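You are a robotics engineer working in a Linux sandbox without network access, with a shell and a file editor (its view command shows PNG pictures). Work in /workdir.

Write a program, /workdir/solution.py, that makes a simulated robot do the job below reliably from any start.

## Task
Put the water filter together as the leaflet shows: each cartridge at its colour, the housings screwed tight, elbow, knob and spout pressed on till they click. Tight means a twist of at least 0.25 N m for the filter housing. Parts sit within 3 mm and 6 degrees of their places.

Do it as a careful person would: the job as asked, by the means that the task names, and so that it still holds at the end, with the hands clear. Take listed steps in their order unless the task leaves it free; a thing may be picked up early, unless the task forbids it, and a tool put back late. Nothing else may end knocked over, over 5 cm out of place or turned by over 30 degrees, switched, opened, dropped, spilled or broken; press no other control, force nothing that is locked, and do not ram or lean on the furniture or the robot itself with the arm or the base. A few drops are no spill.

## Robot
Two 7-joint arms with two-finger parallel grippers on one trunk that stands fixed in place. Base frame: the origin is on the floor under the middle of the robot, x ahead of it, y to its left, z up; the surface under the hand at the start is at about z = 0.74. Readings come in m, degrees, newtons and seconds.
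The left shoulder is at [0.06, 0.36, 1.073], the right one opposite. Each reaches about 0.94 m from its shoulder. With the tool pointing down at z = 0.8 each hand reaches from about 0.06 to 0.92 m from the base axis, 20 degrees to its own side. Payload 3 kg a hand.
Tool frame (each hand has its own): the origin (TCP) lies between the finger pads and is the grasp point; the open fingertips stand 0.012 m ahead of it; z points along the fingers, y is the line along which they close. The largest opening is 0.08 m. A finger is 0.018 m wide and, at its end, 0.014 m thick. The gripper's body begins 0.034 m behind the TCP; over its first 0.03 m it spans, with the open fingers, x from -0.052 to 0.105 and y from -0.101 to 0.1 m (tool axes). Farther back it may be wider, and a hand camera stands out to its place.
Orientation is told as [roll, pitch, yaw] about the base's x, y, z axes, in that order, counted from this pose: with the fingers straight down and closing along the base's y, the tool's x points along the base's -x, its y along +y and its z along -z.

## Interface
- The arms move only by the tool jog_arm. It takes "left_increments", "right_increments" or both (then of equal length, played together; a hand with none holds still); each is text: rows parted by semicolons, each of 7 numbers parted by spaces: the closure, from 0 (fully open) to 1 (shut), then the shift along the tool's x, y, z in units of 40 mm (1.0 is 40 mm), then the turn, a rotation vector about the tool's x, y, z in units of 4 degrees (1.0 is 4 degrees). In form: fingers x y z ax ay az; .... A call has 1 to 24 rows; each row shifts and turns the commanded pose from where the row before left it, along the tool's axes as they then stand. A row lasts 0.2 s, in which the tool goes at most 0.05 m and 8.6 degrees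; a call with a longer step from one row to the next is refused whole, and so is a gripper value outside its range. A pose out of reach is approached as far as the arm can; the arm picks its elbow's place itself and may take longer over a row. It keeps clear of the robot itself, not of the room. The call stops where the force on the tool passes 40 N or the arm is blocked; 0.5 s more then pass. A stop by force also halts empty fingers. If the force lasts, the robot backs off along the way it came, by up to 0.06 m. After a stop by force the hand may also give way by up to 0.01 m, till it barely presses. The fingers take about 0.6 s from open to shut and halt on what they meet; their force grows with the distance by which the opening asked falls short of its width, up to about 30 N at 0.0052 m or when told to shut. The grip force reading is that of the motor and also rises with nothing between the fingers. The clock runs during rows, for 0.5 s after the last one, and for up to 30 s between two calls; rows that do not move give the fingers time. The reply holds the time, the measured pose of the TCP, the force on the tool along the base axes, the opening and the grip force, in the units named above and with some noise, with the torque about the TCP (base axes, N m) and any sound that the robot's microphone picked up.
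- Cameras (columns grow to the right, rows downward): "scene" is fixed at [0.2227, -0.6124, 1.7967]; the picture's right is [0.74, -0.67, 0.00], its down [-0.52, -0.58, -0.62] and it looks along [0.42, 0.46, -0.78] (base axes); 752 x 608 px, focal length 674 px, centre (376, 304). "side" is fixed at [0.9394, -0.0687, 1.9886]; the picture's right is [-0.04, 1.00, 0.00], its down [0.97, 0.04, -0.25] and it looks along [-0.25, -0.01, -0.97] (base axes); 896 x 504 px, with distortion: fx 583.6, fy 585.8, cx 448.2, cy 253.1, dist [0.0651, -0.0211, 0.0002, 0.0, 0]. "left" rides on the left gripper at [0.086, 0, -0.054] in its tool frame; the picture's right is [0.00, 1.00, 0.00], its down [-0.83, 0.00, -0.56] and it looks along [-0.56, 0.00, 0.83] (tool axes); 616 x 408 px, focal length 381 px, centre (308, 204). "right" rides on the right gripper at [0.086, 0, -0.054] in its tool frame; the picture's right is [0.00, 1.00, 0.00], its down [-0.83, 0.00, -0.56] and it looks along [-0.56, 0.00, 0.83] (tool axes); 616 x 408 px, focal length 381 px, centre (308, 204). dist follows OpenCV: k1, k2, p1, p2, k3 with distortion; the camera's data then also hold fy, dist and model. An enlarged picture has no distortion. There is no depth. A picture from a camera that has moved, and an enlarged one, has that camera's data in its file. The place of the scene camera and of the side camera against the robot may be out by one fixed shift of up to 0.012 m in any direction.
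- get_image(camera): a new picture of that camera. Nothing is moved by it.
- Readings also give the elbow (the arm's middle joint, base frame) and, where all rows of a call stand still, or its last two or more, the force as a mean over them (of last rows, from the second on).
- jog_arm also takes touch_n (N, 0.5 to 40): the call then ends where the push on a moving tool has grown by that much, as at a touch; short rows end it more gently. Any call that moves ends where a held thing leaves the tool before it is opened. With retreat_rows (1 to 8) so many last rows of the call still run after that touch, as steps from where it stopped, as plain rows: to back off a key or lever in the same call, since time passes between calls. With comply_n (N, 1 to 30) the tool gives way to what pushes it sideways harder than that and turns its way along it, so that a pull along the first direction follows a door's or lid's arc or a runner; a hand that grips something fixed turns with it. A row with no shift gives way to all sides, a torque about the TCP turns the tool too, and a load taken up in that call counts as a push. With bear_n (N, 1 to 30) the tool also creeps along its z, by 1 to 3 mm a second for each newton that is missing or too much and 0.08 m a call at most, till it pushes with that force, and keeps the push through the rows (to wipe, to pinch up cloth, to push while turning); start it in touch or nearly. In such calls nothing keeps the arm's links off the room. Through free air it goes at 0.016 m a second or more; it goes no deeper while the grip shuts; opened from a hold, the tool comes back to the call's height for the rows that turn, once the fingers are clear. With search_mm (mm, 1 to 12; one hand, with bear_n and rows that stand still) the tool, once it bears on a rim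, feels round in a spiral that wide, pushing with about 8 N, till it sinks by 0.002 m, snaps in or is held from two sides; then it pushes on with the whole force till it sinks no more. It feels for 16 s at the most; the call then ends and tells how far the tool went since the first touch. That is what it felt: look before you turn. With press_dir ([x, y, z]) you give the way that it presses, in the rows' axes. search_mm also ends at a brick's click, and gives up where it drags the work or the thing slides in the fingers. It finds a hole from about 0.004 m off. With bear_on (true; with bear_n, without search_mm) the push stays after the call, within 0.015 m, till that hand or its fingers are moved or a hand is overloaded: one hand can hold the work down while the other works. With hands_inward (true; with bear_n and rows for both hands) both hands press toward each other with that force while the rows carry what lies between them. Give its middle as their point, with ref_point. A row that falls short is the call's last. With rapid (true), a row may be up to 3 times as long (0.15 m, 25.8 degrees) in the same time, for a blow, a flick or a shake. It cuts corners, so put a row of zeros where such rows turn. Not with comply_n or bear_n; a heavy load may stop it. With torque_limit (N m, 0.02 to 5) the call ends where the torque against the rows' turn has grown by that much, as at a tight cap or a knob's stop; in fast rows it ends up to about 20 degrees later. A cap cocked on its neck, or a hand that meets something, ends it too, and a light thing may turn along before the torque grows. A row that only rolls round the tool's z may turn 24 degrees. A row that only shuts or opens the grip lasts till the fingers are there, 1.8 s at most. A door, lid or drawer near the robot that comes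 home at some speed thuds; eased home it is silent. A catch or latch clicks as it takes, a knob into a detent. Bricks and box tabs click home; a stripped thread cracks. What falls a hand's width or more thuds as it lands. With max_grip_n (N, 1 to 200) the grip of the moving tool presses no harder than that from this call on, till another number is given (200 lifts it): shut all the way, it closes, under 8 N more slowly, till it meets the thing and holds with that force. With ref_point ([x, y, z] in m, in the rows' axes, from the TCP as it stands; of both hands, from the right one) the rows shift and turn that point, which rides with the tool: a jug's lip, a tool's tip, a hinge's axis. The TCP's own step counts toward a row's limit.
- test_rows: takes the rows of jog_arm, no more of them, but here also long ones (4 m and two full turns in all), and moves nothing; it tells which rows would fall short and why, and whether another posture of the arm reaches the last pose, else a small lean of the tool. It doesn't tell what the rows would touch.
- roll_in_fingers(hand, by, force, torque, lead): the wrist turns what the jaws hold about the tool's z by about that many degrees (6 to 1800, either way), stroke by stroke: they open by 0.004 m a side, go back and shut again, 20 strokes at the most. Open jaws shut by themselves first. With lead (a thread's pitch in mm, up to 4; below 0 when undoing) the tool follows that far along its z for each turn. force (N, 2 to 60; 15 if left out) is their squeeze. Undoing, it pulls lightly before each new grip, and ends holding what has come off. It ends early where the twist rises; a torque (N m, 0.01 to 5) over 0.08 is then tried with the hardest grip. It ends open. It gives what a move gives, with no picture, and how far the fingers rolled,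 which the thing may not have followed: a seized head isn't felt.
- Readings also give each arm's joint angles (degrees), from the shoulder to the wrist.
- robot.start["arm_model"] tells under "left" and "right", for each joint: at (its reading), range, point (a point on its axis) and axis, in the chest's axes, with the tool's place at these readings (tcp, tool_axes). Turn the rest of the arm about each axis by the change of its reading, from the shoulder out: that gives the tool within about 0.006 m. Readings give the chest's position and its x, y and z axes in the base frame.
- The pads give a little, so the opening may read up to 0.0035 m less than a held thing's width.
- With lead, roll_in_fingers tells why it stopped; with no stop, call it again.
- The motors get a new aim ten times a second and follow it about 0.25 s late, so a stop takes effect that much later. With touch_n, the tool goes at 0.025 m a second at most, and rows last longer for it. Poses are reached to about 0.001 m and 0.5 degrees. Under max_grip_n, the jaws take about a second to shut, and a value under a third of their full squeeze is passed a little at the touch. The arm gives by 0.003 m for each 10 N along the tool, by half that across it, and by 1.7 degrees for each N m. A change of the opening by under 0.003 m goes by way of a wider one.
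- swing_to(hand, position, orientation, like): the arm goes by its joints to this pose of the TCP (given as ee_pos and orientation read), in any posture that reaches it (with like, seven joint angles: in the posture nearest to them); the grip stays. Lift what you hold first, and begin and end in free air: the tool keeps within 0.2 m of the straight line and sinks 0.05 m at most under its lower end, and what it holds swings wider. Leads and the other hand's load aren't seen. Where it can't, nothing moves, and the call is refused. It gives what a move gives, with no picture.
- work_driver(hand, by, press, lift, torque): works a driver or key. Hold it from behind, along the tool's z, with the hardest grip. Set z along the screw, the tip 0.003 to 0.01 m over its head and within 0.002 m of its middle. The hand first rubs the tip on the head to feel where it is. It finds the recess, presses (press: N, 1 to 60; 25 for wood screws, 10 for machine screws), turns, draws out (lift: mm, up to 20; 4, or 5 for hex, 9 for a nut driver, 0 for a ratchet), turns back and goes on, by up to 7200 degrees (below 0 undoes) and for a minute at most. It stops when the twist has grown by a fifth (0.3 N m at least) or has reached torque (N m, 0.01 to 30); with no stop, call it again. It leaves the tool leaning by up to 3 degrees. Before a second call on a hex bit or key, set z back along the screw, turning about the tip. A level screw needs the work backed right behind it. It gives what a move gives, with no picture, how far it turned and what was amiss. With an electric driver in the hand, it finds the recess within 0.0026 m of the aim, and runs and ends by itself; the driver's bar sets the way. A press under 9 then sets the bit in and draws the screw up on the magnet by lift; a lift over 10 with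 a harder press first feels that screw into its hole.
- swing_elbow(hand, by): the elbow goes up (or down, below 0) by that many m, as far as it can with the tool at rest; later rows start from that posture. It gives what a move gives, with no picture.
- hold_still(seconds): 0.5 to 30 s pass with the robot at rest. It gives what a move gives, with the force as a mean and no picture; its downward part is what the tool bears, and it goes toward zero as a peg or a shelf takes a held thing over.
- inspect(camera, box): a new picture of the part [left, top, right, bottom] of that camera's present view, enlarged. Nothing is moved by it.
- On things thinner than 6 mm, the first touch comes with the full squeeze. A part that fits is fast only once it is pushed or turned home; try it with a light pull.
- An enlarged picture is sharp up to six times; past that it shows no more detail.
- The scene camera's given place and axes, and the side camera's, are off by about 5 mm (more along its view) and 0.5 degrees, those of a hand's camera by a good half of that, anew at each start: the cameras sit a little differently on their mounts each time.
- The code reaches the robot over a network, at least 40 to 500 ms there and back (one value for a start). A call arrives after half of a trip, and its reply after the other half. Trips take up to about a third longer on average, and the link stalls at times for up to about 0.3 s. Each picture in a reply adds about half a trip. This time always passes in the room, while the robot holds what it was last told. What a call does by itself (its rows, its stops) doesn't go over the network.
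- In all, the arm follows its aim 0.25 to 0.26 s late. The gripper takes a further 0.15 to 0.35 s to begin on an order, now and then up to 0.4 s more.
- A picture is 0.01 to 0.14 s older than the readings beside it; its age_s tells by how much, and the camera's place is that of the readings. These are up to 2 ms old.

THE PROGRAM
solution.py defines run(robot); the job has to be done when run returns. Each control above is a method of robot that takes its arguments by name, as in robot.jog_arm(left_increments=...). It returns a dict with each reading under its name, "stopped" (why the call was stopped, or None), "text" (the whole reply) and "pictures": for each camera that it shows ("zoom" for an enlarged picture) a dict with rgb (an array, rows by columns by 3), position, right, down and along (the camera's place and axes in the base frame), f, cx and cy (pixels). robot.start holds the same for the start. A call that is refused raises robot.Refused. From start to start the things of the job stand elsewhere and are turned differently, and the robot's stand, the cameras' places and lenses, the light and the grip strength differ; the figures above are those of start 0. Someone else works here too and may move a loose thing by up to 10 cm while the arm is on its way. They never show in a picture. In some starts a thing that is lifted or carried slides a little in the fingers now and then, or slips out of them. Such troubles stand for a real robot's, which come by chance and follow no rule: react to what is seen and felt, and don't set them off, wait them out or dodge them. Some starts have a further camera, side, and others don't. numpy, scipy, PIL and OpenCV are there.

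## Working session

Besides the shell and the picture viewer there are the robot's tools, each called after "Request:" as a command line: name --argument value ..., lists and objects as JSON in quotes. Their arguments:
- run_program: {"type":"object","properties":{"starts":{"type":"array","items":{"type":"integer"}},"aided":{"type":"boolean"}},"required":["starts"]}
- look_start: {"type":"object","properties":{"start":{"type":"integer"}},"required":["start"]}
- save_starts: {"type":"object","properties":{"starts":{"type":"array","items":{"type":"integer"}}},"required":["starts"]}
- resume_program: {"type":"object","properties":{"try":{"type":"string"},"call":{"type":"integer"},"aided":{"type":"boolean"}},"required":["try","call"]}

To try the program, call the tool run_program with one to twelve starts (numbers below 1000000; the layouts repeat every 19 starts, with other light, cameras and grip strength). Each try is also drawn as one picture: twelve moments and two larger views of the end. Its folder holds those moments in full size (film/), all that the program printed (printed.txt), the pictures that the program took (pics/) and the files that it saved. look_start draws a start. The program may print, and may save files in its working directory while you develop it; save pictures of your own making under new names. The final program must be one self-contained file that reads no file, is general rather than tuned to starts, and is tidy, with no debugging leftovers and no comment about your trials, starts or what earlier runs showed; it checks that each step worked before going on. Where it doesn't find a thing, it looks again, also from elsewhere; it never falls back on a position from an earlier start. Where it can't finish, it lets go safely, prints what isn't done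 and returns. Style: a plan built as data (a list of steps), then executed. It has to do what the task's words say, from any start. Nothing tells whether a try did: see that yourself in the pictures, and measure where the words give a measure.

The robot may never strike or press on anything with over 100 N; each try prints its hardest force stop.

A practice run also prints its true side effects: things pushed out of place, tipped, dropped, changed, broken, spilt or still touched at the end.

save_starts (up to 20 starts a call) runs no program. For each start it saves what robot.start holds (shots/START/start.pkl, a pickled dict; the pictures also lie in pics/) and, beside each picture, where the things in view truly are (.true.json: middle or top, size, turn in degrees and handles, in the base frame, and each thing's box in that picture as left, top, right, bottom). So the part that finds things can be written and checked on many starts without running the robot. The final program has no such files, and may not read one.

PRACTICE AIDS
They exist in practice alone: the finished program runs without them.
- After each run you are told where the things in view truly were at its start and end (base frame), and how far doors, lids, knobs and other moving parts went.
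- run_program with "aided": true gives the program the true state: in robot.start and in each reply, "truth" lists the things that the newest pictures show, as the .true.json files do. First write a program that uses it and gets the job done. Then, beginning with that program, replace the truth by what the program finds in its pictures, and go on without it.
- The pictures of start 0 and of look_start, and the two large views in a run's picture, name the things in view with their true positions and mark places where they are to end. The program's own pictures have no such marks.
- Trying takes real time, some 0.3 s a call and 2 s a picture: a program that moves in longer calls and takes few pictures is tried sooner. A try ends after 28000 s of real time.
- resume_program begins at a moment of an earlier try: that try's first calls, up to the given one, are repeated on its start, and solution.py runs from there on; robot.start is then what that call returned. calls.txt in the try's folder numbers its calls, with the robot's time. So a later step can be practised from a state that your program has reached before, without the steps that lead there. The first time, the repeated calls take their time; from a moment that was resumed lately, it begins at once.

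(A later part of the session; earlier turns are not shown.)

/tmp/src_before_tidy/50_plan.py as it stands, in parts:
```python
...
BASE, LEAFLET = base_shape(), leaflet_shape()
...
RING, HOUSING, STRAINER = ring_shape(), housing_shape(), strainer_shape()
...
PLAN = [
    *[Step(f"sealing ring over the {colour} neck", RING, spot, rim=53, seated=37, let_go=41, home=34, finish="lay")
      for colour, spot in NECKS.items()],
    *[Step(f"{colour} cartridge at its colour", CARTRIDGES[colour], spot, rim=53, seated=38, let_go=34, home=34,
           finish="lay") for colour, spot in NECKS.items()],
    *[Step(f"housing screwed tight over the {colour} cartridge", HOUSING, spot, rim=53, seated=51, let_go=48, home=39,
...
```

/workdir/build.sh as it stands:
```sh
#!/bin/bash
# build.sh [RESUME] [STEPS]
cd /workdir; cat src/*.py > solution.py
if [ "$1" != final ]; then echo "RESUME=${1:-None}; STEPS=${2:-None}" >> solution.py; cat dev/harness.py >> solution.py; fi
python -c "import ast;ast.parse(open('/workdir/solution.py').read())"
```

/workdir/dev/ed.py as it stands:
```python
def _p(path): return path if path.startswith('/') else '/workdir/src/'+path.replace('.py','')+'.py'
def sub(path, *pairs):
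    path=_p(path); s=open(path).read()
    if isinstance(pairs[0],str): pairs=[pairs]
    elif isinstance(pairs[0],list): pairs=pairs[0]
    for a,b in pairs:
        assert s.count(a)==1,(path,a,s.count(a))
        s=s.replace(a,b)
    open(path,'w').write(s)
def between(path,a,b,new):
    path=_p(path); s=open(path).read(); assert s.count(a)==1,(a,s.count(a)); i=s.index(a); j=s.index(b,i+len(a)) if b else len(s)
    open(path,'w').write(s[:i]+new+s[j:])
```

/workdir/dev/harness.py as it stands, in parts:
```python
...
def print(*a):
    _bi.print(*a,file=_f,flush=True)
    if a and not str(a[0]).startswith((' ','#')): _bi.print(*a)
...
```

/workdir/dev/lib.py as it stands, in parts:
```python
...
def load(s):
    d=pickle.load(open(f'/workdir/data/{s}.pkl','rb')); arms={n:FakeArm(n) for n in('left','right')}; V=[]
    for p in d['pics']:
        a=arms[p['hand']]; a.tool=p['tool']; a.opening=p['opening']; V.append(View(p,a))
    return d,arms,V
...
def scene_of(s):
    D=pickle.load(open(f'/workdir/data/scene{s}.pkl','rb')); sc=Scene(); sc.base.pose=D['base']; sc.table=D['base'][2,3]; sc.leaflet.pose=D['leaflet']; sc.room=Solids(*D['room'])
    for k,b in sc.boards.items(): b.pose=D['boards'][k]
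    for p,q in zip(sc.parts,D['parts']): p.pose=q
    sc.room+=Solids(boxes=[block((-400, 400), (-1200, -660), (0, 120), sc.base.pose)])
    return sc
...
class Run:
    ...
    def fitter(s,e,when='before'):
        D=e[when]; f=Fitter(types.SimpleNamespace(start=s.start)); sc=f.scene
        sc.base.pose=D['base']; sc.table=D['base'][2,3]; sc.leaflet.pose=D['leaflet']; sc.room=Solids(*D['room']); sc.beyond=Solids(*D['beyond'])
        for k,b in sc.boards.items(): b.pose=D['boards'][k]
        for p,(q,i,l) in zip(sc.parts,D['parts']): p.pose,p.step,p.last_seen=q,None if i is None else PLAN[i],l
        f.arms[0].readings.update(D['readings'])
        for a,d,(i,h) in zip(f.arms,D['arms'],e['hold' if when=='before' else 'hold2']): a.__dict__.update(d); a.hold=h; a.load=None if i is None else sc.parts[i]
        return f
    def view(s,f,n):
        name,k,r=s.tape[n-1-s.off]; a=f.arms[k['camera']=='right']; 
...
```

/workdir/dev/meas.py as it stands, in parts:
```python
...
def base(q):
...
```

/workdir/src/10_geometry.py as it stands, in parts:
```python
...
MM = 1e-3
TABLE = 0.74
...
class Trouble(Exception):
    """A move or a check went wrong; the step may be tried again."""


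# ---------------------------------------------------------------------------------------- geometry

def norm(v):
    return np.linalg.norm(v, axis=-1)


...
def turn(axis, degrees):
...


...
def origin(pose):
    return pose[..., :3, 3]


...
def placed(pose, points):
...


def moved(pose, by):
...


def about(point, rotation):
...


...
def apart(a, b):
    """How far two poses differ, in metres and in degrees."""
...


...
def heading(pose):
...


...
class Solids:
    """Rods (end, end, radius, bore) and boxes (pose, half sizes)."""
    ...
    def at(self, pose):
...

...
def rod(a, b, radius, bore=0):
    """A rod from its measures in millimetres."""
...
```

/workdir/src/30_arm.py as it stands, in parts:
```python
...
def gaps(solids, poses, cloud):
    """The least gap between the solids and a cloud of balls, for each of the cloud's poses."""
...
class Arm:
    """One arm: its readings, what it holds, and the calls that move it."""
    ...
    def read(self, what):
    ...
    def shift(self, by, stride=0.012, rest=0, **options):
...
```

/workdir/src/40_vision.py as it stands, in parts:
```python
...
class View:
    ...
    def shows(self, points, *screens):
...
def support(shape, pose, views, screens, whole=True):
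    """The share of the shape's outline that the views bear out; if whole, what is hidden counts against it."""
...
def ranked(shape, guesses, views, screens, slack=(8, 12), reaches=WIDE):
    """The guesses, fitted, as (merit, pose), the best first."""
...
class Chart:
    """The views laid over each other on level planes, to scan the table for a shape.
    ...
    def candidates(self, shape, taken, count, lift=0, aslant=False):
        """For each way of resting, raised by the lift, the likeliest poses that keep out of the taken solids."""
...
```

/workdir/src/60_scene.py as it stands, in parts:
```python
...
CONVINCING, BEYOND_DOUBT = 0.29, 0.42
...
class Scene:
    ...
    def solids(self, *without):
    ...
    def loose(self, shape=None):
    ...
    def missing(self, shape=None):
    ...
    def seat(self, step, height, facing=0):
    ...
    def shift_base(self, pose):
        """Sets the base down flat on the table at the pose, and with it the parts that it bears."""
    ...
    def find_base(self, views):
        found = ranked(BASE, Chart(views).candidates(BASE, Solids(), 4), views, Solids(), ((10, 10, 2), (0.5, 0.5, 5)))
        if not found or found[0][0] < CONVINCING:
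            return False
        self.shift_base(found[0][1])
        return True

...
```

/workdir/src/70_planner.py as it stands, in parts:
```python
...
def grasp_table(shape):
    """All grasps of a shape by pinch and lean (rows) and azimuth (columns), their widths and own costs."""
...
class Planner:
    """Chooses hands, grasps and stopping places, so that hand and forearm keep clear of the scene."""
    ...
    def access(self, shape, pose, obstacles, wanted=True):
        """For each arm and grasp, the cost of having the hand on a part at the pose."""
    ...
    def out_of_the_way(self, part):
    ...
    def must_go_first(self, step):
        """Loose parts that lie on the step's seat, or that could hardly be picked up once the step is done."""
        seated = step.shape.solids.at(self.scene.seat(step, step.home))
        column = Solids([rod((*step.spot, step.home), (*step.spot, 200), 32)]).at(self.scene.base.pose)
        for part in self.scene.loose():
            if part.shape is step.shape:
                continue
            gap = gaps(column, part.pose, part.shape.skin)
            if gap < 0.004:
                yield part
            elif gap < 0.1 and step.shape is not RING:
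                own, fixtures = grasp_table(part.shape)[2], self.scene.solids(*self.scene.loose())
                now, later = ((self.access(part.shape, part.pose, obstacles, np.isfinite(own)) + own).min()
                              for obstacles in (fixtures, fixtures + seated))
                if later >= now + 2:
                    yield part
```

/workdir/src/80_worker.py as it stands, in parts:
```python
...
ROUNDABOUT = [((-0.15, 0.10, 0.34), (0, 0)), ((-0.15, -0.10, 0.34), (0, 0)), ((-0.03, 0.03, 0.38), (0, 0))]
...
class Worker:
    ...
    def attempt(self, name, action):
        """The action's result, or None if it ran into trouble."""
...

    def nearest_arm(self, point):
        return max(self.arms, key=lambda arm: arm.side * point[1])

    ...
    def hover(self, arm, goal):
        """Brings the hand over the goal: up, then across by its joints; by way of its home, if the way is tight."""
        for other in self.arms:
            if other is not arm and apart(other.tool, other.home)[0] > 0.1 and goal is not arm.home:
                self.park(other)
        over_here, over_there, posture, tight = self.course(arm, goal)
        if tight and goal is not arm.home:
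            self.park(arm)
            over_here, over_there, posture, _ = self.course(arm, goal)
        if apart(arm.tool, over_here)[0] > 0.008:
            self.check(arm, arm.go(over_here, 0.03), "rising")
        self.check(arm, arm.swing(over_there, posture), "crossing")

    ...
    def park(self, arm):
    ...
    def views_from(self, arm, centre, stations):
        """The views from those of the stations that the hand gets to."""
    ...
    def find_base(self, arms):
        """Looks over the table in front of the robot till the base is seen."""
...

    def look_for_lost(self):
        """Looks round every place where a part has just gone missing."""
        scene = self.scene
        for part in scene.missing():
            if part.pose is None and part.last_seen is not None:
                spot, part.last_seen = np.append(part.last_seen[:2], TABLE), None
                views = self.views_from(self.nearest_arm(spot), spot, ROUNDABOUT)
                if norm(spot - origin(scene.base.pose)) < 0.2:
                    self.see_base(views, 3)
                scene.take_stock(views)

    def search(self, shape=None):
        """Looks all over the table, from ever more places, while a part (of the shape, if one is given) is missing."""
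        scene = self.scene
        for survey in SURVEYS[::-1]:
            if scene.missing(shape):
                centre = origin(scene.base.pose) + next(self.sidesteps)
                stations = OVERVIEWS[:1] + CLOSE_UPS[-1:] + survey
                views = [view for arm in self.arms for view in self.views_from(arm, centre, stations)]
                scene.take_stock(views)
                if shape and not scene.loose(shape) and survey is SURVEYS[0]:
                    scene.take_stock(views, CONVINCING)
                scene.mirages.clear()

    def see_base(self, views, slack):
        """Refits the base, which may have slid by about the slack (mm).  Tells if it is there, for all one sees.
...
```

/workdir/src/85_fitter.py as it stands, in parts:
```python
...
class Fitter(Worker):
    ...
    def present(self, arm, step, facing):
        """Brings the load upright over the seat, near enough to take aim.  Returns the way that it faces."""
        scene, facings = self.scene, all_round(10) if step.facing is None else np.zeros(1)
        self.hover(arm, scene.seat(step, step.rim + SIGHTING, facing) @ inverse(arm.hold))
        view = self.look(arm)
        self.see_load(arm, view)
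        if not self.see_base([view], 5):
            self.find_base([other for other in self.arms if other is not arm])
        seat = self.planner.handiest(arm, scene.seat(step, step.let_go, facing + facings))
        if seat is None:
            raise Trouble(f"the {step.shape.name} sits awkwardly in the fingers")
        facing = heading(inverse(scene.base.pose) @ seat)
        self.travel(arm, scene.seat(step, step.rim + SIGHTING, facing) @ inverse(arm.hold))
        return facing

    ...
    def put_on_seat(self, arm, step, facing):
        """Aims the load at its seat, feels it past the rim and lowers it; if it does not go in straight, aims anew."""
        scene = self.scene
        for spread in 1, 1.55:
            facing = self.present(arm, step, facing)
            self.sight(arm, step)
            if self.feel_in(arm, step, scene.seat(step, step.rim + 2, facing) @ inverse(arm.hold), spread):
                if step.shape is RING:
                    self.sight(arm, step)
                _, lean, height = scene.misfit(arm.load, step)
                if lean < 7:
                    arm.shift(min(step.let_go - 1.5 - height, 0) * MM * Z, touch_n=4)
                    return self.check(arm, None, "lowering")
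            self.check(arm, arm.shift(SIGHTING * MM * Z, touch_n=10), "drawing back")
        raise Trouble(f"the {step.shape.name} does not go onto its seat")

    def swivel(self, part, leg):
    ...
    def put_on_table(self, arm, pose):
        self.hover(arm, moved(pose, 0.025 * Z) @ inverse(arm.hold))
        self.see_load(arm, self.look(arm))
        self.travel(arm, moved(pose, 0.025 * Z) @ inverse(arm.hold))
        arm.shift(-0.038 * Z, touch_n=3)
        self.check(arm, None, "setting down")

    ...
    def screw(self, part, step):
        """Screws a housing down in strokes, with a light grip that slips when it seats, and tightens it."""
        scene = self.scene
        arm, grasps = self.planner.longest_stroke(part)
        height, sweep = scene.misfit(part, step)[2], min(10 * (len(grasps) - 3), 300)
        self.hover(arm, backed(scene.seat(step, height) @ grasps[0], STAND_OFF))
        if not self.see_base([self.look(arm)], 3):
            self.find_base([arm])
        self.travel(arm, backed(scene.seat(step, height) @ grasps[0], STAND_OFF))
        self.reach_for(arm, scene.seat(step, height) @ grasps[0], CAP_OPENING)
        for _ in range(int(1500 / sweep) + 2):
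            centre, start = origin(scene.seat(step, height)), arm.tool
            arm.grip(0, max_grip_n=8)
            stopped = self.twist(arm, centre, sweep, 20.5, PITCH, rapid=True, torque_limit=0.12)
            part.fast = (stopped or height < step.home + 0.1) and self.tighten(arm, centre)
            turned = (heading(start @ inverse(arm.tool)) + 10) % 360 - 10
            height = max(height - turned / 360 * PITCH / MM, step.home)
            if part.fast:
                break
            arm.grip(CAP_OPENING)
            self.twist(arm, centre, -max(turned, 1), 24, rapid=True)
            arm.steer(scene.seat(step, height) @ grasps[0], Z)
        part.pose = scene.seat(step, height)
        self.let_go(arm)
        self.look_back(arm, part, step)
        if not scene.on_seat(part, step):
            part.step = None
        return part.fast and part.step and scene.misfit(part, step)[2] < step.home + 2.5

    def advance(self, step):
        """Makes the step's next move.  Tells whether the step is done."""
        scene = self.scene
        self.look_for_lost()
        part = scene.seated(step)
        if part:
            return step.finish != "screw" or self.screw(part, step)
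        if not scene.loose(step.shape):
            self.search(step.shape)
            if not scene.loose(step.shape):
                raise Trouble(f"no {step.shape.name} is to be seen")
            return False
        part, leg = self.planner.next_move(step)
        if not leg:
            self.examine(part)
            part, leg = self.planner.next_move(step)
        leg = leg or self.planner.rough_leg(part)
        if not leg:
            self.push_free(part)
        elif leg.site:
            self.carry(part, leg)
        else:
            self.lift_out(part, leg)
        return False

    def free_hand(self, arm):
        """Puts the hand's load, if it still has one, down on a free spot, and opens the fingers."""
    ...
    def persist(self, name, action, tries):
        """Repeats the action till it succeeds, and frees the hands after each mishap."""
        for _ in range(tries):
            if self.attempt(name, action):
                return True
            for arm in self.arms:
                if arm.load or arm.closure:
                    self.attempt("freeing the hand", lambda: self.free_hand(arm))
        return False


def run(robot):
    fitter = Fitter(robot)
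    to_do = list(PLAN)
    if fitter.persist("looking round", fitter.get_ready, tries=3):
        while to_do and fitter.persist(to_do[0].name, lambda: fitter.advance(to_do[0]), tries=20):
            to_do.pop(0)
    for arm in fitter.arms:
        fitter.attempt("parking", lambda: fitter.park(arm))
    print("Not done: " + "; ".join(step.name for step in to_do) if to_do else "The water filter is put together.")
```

View /workdir/view/b.png

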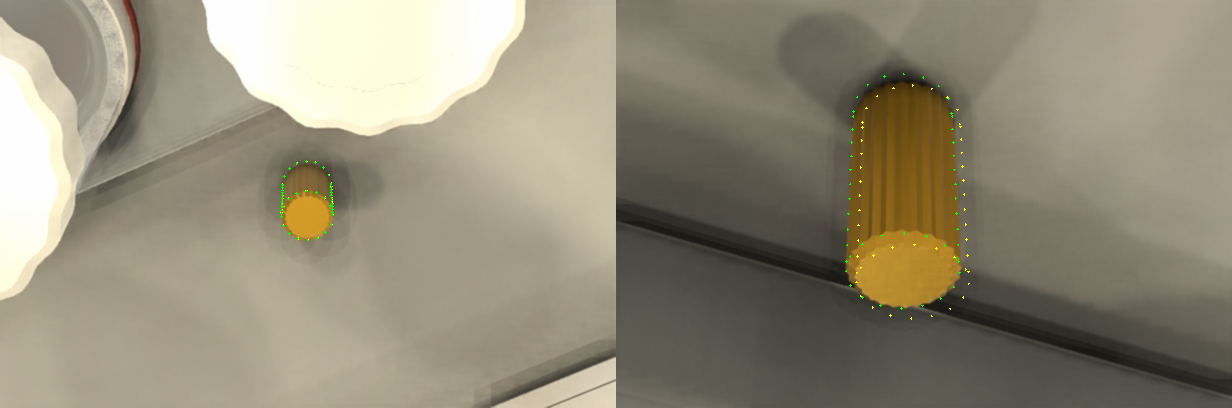

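```bash
cd /workdir/dev; export OMP_NUM_THREADS=1; grep "# STEP" ../runs/027_start70/log.txt | cut -c1-70; python - <<'EOF'
from lib import *
R=Run('027_start70')
for i in range(3,9):
    D=pickle.load(open(f'/workdir/runs/027_start70/state{i}.pkl','rb')); f=R.fitter(dict(before=D,hold=[(None,np.eye(4))]*2)); sc=f.scene; pl=f.planner; step=PLAN[i]
    part=next(p for p in sc.parts if p.shape is STRAINER)
    seated = step.shape.solids.at(sc.seat(step, step.home))
    column = Solids([rod((*step.spot, step.home), (*step.spot, 200), 32)]).at(sc.base.pose)
    own, fixtures = grasp_table(part.shape)[2], sc.solids(*sc.loose())
    now, later = ((pl.access(part.shape, part.pose, o, np.isfinite(own)) + own).min() for o in (fixtures, fixtures + seated))
    l=pl.out_of_the_way(part)
    print(i,gaps(column, part.pose, part.shape.skin),now,later,l and l.cost,flush=True)
EOF
```

```text
# STEP 0 sealing ring over the white neck at call 45 real 380s cpu 57s
# STEP 1 sealing ring over the black neck at call 80 real 465s cpu 63s
# STEP 2 sealing ring over the blue neck at call 115 real 524s cpu 68s
# STEP 3 white cartridge at its colour at call 148 real 589s cpu 73s
# STEP 4 black cartridge at its colour at call 180 real 667s cpu 77s
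# STEP 5 blue cartridge at its colour at call 213 real 738s cpu 82s
# STEP 6 housing screwed tight over the white cartridge at call 245 re
# STEP 7 housing screwed tight over the black cartridge at call 316 re
# STEP 8 housing screwed tight over the blue cartridge at call 417 rea
# STEP 9 strainer in the inlet at call 530 real 1540s cpu 121s
# STEP 10 elbow clicked onto the inlet at call 673 real 1835s cpu 154s
# STEP 11 knob clicked onto its stem at call 708 real 1913s cpu 159s
# STEP 12 spout clicked onto its post at call 745 real 1989s cpu 162s
3 0.040743228048086166 1.866131888037322e-09 0.08621108997685194 0.016848372684814067
4 0.04032045602798462 0.06114728192486185 0.6304089701553302 0.061267915171080455
5 0.10000000149011612 0.5883592806049582 0.5883592806049582 0.6993415555621357
6 0.042745545506477356 0.5526894373733119 2.2948307734462383 0.6641222193677218
7 0.04406711459159851 2.2261821095652143 2.73745660918733 2.226344738981682
8 0.10000000149011612 3.4489169471522274 3.4489169471522274 3.556260581862257
```

```bash
cd /workdir/dev; export OMP_NUM_THREADS=1; cat > t_first.py <<'EOF'
from lib import *
for s in map(int,sys.argv[1:]):
    st=pickle.load(open(f'/workdir/shots/{s}/start.pkl','rb')); rob=types.SimpleNamespace(start=st)
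    arms=[Arm(rob,n,dict(st)) for n in('left','right')]
    sc=scene_of(s); pl=Planner(sc,arms); out=[]
    for i,step in enumerate(PLAN):
        seated = step.shape.solids.at(sc.seat(step, step.home))
        column = Solids([rod((*step.spot, step.home), (*step.spot, 200), 32)]).at(sc.base.pose)
        for part in sc.loose():
            if part.shape is step.shape or step.shape is RING: continue
            gap=gaps(column, part.pose, part.shape.skin)
            if gap<0.1:
                own, fixtures = grasp_table(part.shape)[2], sc.solids(*sc.loose())
                now, later = ((pl.access(part.shape, part.pose, o, np.isfinite(own)) + own).min() for o in (fixtures, fixtures + seated))
                if later>=now+0.5: out.append(f"{i}:{part.shape.name} g{gap*1e3:.0f} {now:.1f}>{later:.1f}")
        L=sc.loose(step.shape)
        if L: p=min(L,key=lambda p:norm(p.middle-origin(sc.seat(step,0)))); p.step=step; p.pose=sc.seat(step,step.home,step.facing or 0)
    print(s,out,flush=True)
EOF
(python t_first.py 0 1 2 3 4 5 6 7 8 9 > /tmp/p1.txt 2>&1 & python t_first.py 10 11 12 13 14 15 16 17 18 > /tmp/p2.txt 2>&1; wait); cat /tmp/p1.txt /tmp/p2.txt
```

```text
0 []
1 []
2 []
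3 []
4 []
5 []
6 []
7 ['4:strainer g46 0.2>1.0', '6:strainer g64 1.1>1.7', '8:elbow g27 2.3>inf']
8 []
9 []
10 []
11 ['4:strainer g70 1.8>inf', '5:strainer g93 inf>inf', '7:strainer g70 inf>inf', '8:strainer g94 inf>inf']
12 []
13 ['4:strainer g42 0.1>0.6', '6:strainer g42 0.6>2.3', '7:strainer g43 2.3>inf']
14 []
15 []
16 []
17 []
18 ['3:black cartridge g33 0.2>0.8']
```

```bash
cd /workdir/dev; export OMP_NUM_THREADS=1; python - <<'EOF'
from lib import *
# does find_base work from one overview once the housings are on?
R=Run('026_start53'); e=R.events[-1]; f=R.fitter(e,'after'); sc=f.scene; p0=sc.base.pose; k=0
for n in range(639,760):
    nm,kk,r=R.tape[n-1]
    if nm=='get_image':
        v=R.view(f,n)
        if abs(origin(v.camera)[2]-TABLE-0.45)<0.012 and abs(origin(v.camera)[0]-origin(p0)[0]+0.3)<0.02:
            found = ranked(BASE, Chart([v]).candidates(BASE, Solids(), 4), [v], Solids(), ((10, 10, 2), (0.5, 0.5, 5)))
            print(n,v.arm.name,[(round(s,2),(origin(p)-origin(p0))*1e3,round(heading(p)-heading(p0),1)) for s,p in found[:2]], v.shows(placed(p0,BASE.edges[:,:3]),sc.solids(sc.base)).sum())
    else: f.arms[0].readings.update(r)
EOF
```

```text
640 left [(np.float64(0.35), array([-0.5, -0.1,  0.3]), np.float64(-0.1)), (np.float64(0.13), array([10.2,  2.8,  0.3]), np.float64(-7.2))] 226
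659 right [(np.float64(0.34), array([0., 0., 0.]), np.float64(-0.0)), (np.float64(0.2), array([3. , 0.3, 1.5]), np.float64(2.6))] 226
678 left [(np.float64(0.33), array([-0.3, -0.1,  0.7]), np.float64(-0.1)), (np.float64(0.13), array([10.5,  2.5,  1. ]), np.float64(-7.6))] 226
690 right [(np.float64(0.34), array([-0.3, -0.2,  0.4]), np.float64(-0.1)), (np.float64(0.2), array([3. , 0.4, 1.1]), np.float64(2.5))] 226
703 left [(np.float64(0.35), array([-0.3,  0.3,  0.8]), np.float64(0.1)), (np.float64(0.19), array([4.4, 2. , 0.5]), np.float64(2.9))] 226
722 right [(np.float64(0.34), array([ 0. ,  0.3, -0.2]), np.float64(-0.0)), (np.float64(0.12), array([ 9.9,  2.8, -0.5]), np.float64(7.2))] 226
741 left [(np.float64(0.34), array([-0.4,  0.2,  0.5]), np.float64(-0.1)), (np.float64(0.13), array([10.9,  3.1, -0.1]), np.float64(-7.2))] 226
753 right [(np.float64(0.34), array([-0.1, -0.3,  0.3]), np.float64(-0.1)), (np.float64(0.28), array([ 1.4, -0. ,  0.8]), np.float64(1.0))] 226
```

```bash
cd /workdir/dev; export OMP_NUM_THREADS=1; python - <<'EOF'
from ed import *
sub('70_planner','if later >= now + 2:','if later >= now + 1.2:')
sub('60_scene','if not found or found[0][0] < CONVINCING:\n            return False','if not found or found[0][0] < 0.85 * CONVINCING:\n            return False')
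s=open('/workdir/src/80_worker.py').read()
s+='''
    def check_base(self, arm):
        """Refits the base from views round it, which the arm's free hand takes; if it is gone, finds it anew."""
        if not self.see_base(self.views_from(arm, origin(self.scene.base.pose), ROUNDABOUT), 8):
            self.find_base([arm])
'''
open('/workdir/src/80_worker.py','w').write(s)
sub('80_worker','''    def nearest_arm(self, point):''','''    def other_arm(self, arm):
        return next(other for other in self.arms if other is not arm)

    def nearest_arm(self, point):''')
sub('80_worker','''        for other in self.arms:
            if other is not arm and apart(other.tool, other.home)[0] > 0.1 and goal is not arm.home:
                self.park(other)
''','''        other = self.other_arm(arm)
        if apart(other.tool, other.home)[0] > 0.1 and goal is not arm.home:
            self.park(other)
''')
sub('85_fitter',[('''            self.find_base([other for other in self.arms if other is not arm])
''','''            self.check_base(self.other_arm(arm))
'''),('''            self.find_base([arm])
''','''            self.check_base(arm)
'''),
('''touch_n=10), "drawing back")
''','''touch_n=10), "drawing back")
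            self.check_base(self.other_arm(arm))
'''),
('''        arm.shift(-0.038 * Z, touch_n=3)
''','''        arm.shift(-0.015 * Z, touch_n=3) or arm.shift(-0.023 * Z, 3 * MM, touch_n=3)
''')])
from lib import *
R=Run('026_start53'); e=[e for e in R.events if e['kind']=='look_for_lost' and e['after']['n']==638][0]
for dx,dy,dh in (0,0,0),(-1,3,-3.5),(4,-4,3),(-5,0,4),(0,6,0),(30,20,10):
    f=R.fitter(e,'before'); sc=f.scene; p0=sc.base.pose; views=[]
    for n in range(632,639):
        nm,k,r=R.tape[n-1]
        if nm=='get_image': views.append(R.view(f,n))
        else: f.arms[0].readings.update(r)
    sc.shift_base(moved(p0@turn(Z,dh),np.array([dx,dy,0])*MM))
    ok=f.see_base(views,8); print(dx,dy,dh,ok,(origin(sc.base.pose)-origin(p0))*1e3,round(heading(sc.base.pose)-heading(p0),2),round(support(BASE,sc.base.pose,views,sc.solids(sc.base),whole=False),2))
EOF
```

```text
0 0 0 True [ 0. -0.  0.] 0.01 0.79
-1 3 -3.5 True [ 0. -0.  0.] 0.01 0.79
4 -4 3 True [2.4 0.8 0. ] 1.47 0.56
-5 0 4 False [-5.  0.  0.] 4.0 0.25
0 6 0 True [ 0.  -0.1  0. ] -0.01 0.79
30 20 10 False [30. 20.  0.] 10.0 0.1
```

```bash
cd /workdir/dev; export OMP_NUM_THREADS=1; python - <<'EOF'
from ed import *
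between('80_worker','    def check_base(self, arm):',None,'''    def find_base_anew(self, arm):
        """Searches for the base in views from round its last known place, or else from farther off."""
        views = self.views_from(arm, origin(self.scene.base.pose), ROUNDABOUT)
        self.see_base(views if views and self.scene.find_base(views) else self.find_base([arm]), 1.5)
''')
sub('85_fitter',[('''            self.check_base(self.other_arm(arm))
        raise''','''        raise'''),('self.check_base(self.other_arm(arm))','self.find_base_anew(self.other_arm(arm))'),('self.check_base(arm)','self.find_base_anew(arm)'),
('''        for spread in 1, 1.55:
''','''        for spread in 1, 1.55:
            if spread > 1:
                self.find_base_anew(self.other_arm(arm))
'''),
('''        arm.shift(-0.015 * Z, touch_n=3) or arm.shift(-0.023 * Z, 3 * MM, touch_n=3)
''','''        if not arm.shift(-0.015 * Z, touch_n=3):
            arm.shift(-0.023 * Z, 3 * MM, touch_n=3)
''')])
from lib import *
for name,a,b in ('026_start53',632,638),('026_start62',234,239):
  R=Run(name); e=[e for e in R.events if e['kind']=='look_for_lost' and e['after']['n']==b][0]
  for dx,dy,dh in (4,-4,3),(30,20,10):
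    f=R.fitter(e,'before'); sc=f.scene; p0=sc.base.pose; views=[]
    for n in range(a,b+1):
        nm,k,r=R.tape[n-1]
        if nm=='get_image': views.append(R.view(f,n))
        else: f.arms[0].readings.update(r)
    sc.shift_base(moved(p0@turn(Z,dh),np.array([dx,dy,0])*MM))
    print([round(s,2) for s,p in ranked(BASE, Chart(views).candidates(BASE, Solids(), 4), views, Solids(), ((10, 10, 2), (0.5, 0.5, 5)))])
    ok=sc.find_base(views); f.see_base(views,1.5); print(dx,dy,dh,ok,(origin(sc.base.pose)-origin(p0))*1e3,round(heading(sc.base.pose)-heading(p0),2),round(support(BASE,sc.base.pose,views,sc.solids(sc.base),whole=False),2))
EOF
for r in 70 71 72 73 74 75 76 77 78 79 80; do echo -n "$r: "; grep -c "leant" ../runs/027_start$r/log.txt; done | tr '\n' ' '; grep -h "END real" ../runs/027*/log.txt | tr '\n' ' '
```

```text
[np.float64(0.43), np.float64(0.21), np.float64(0.11), np.float64(0.1)]
4 -4 3 True [ 0. -0.  0.] 0.01 0.79
[np.float64(0.43), np.float64(0.21), np.float64(0.11), np.float64(0.1)]
30 20 10 True [ 0. -0.  0.] 0.01 0.79
[np.float64(0.59), np.float64(0.26), np.float64(0.19), np.float64(0.15)]
4 -4 3 True [-0.7 -0.5  0. ] 0.05 0.76
[np.float64(0.59), np.float64(0.26), np.float64(0.19), np.float64(0.15)]
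30 20 10 True [-0.7 -0.5  0. ] 0.05 0.76
70: 0 71: 0 72: 0 73: 0 74: 0 75: 0 76: 0 77: 0 78: 0 79: 0 80: 0 # END real 2159s cpu 182s pics 198 # END real 1976s cpu 188s pics 168 # END real 2669s cpu 548s pics 226 # END real 1910s cpu 180s pics 168 # END real 2022s cpu 151s pics 161 # END real 3409s cpu 332s pics 242 # END real 2050s cpu 205s pics 173 # END real 2025s cpu 188s pics 174 # END real 1913s cpu 162s pics 156 # END real 1812s cpu 158s pics 156 # END real 1789s cpu 180s pics 162 # END real 3601s cpu 1985s pics 295 
```

```bash
cd /workdir/dev; export OMP_NUM_THREADS=1; python - <<'EOF'
from ed import *
sub('10_geometry','''    """A move or a check went wrong; the step may be tried again."""
''','''    """A move or a check went wrong; the step may be tried again."""


class Hopeless(Exception):
    """The job cannot be finished."""
''')
sub('80_worker',[('''        """Looks all over the table, from ever more places, while a part (of the shape, if one is given) is missing."""
''','''        """Looks all over the table, from ever more places, while a part (of the shape, if one is given) is missing.

        Tells whether such a part is now known to lie about.
        """
'''),('''                scene.mirages.clear()
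''','''                scene.mirages.clear()
        return bool(scene.loose(shape))
''')])
sub('85_fitter',[('''            self.search(step.shape)
            if not scene.loose(step.shape):
                raise Trouble(f"no {step.shape.name} is to be seen")
''','''            if not any(self.search(step.shape) for _ in range(3)):
                raise Hopeless(f"The {step.shape.name} is nowhere to be seen.")
'''),('''            if self.attempt(name, action):
                return True
''','''            if self.attempt(name, action):
                return
'''),('''lambda: self.free_hand(arm))
        return False
''','''lambda: self.free_hand(arm))
        raise Hopeless(f"Given up after {tries} tries: {name}.")
'''),('''    if fitter.persist("looking round", fitter.get_ready, tries=3):
        while to_do and fitter.persist(to_do[0].name, lambda: fitter.advance(to_do[0]), tries=20):
            to_do.pop(0)
''','''    try:
        fitter.persist("looking round", fitter.get_ready, tries=3)
        for step in PLAN:
            fitter.persist(step.name, lambda: fitter.advance(step), tries=20)
            to_do.remove(step)
    except Hopeless as reason:
        print(reason)
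''')])
EOF
cd ..; awk 'length>120' src/*.py; cat dev/smoke.py; sed -n '/def search/,/return bool/p' src/80_worker.py; tail -32 src/85_fitter.py; python -m pyflakes --version 2>&1 | head -1
```

```text
import sys,pickle,traceback
run=sys.argv[1]; start,tape=pickle.load(open(f'/workdir/runs/{run}/tape.pkl','rb'))
class R:
    class Refused(Exception): pass
    def __init__(s): s.start=start; s.i=0; s.diff=0
    def __getattr__(s,n):
        def f(**k):
            name,k0,r=tape[s.i]; s.i+=1; assert name==n,(s.i,name,n)
            if k!=k0: s.diff+=1
            return r
        return f
import glob
G={}; exec(''.join(open(f).read() for f in sorted(glob.glob('/workdir/src/*.py'))),G); r=R()
try: G['run'](r)
except Exception: print(traceback.format_exc()[-300:])
print(run,r.i,len(tape),'calls differing',r.diff)
    def search(self, shape=None):
        """Looks all over the table, from ever more places, while a part (of the shape, if one is given) is missing.

        Tells whether such a part is now known to lie about.
        """
        scene = self.scene
        for survey in SURVEYS[::-1]:
            if scene.missing(shape):
                centre = origin(scene.base.pose) + next(self.sidesteps)
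                stations = OVERVIEWS[:1] + CLOSE_UPS[-1:] + survey
                views = [view for arm in self.arms for view in self.views_from(arm, centre, stations)]
                scene.take_stock(views)
                if shape and not scene.loose(shape) and survey is SURVEYS[0]:
                    scene.take_stock(views, CONVINCING)
                scene.mirages.clear()
        return bool(scene.loose(shape))
        part = arm.load
        arm.wait(1)
        if part and arm.opening > 0.004:
            self.attempt("setting it aside", lambda: self.put_on_table(arm, self.planner.resting_place(arm)))
        self.let_go(arm)
        if part:
            self.scene.lose(part)

    def persist(self, name, action, tries):
        """Repeats the action till it succeeds, and frees the hands after each mishap."""
        for _ in range(tries):
            if self.attempt(name, action):
                return
            for arm in self.arms:
                if arm.load or arm.closure:
                    self.attempt("freeing the hand", lambda: self.free_hand(arm))
        raise Hopeless(f"Given up after {tries} tries: {name}.")


def run(robot):
    fitter = Fitter(robot)
    to_do = list(PLAN)
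    try:
        fitter.persist("looking round", fitter.get_ready, tries=3)
        for step in PLAN:
            fitter.persist(step.name, lambda: fitter.advance(step), tries=20)
            to_do.remove(step)
    except Hopeless as reason:
        print(reason)
    for arm in fitter.arms:
        fitter.attempt("parking", lambda: fitter.park(arm))
    print("Not done: " + "; ".join(step.name for step in to_do) if to_do else "The water filter is put together.")
python3.13: No module named pyflakes
```

```bash
cd /workdir/dev; export OMP_NUM_THREADS=1; python - <<'EOF'
from ed import *
sub('85_fitter','to_do.remove(step)','to_do.pop(0)')
EOF
timeout 500 python smoke.py 027_start79; cd ..; ./build.sh final; cp solution.py dev/final_a.py; grep -n -i "trial\|debug\|truth\|open(\|pickle\|start [0-9]\|earlier run" solution.py; python - <<'EOF'
import ast,builtins
src=open('/workdir/solution.py').read(); t=ast.parse(src)
defs=[n.name for n in ast.walk(t) if isinstance(n,(ast.FunctionDef,ast.ClassDef))]
import re
print('unused:',[d for d in set(defs) if len(re.findall(r'\b'+d+r'\b',src))<2 and not d.startswith('__')])
consts=[x.id for n in t.body if isinstance(n,ast.Assign) for tg in n.targets for x in ast.walk(tg) if isinstance(x,ast.Name)]
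print('unused consts:',[d for d in set(consts) if len(re.findall(r'\b'+d+r'\b',src))<2])
EOF
```

```text
The water filter is put together.
027_start79 686 686 calls differing 68
unused: []
unused consts: []
```

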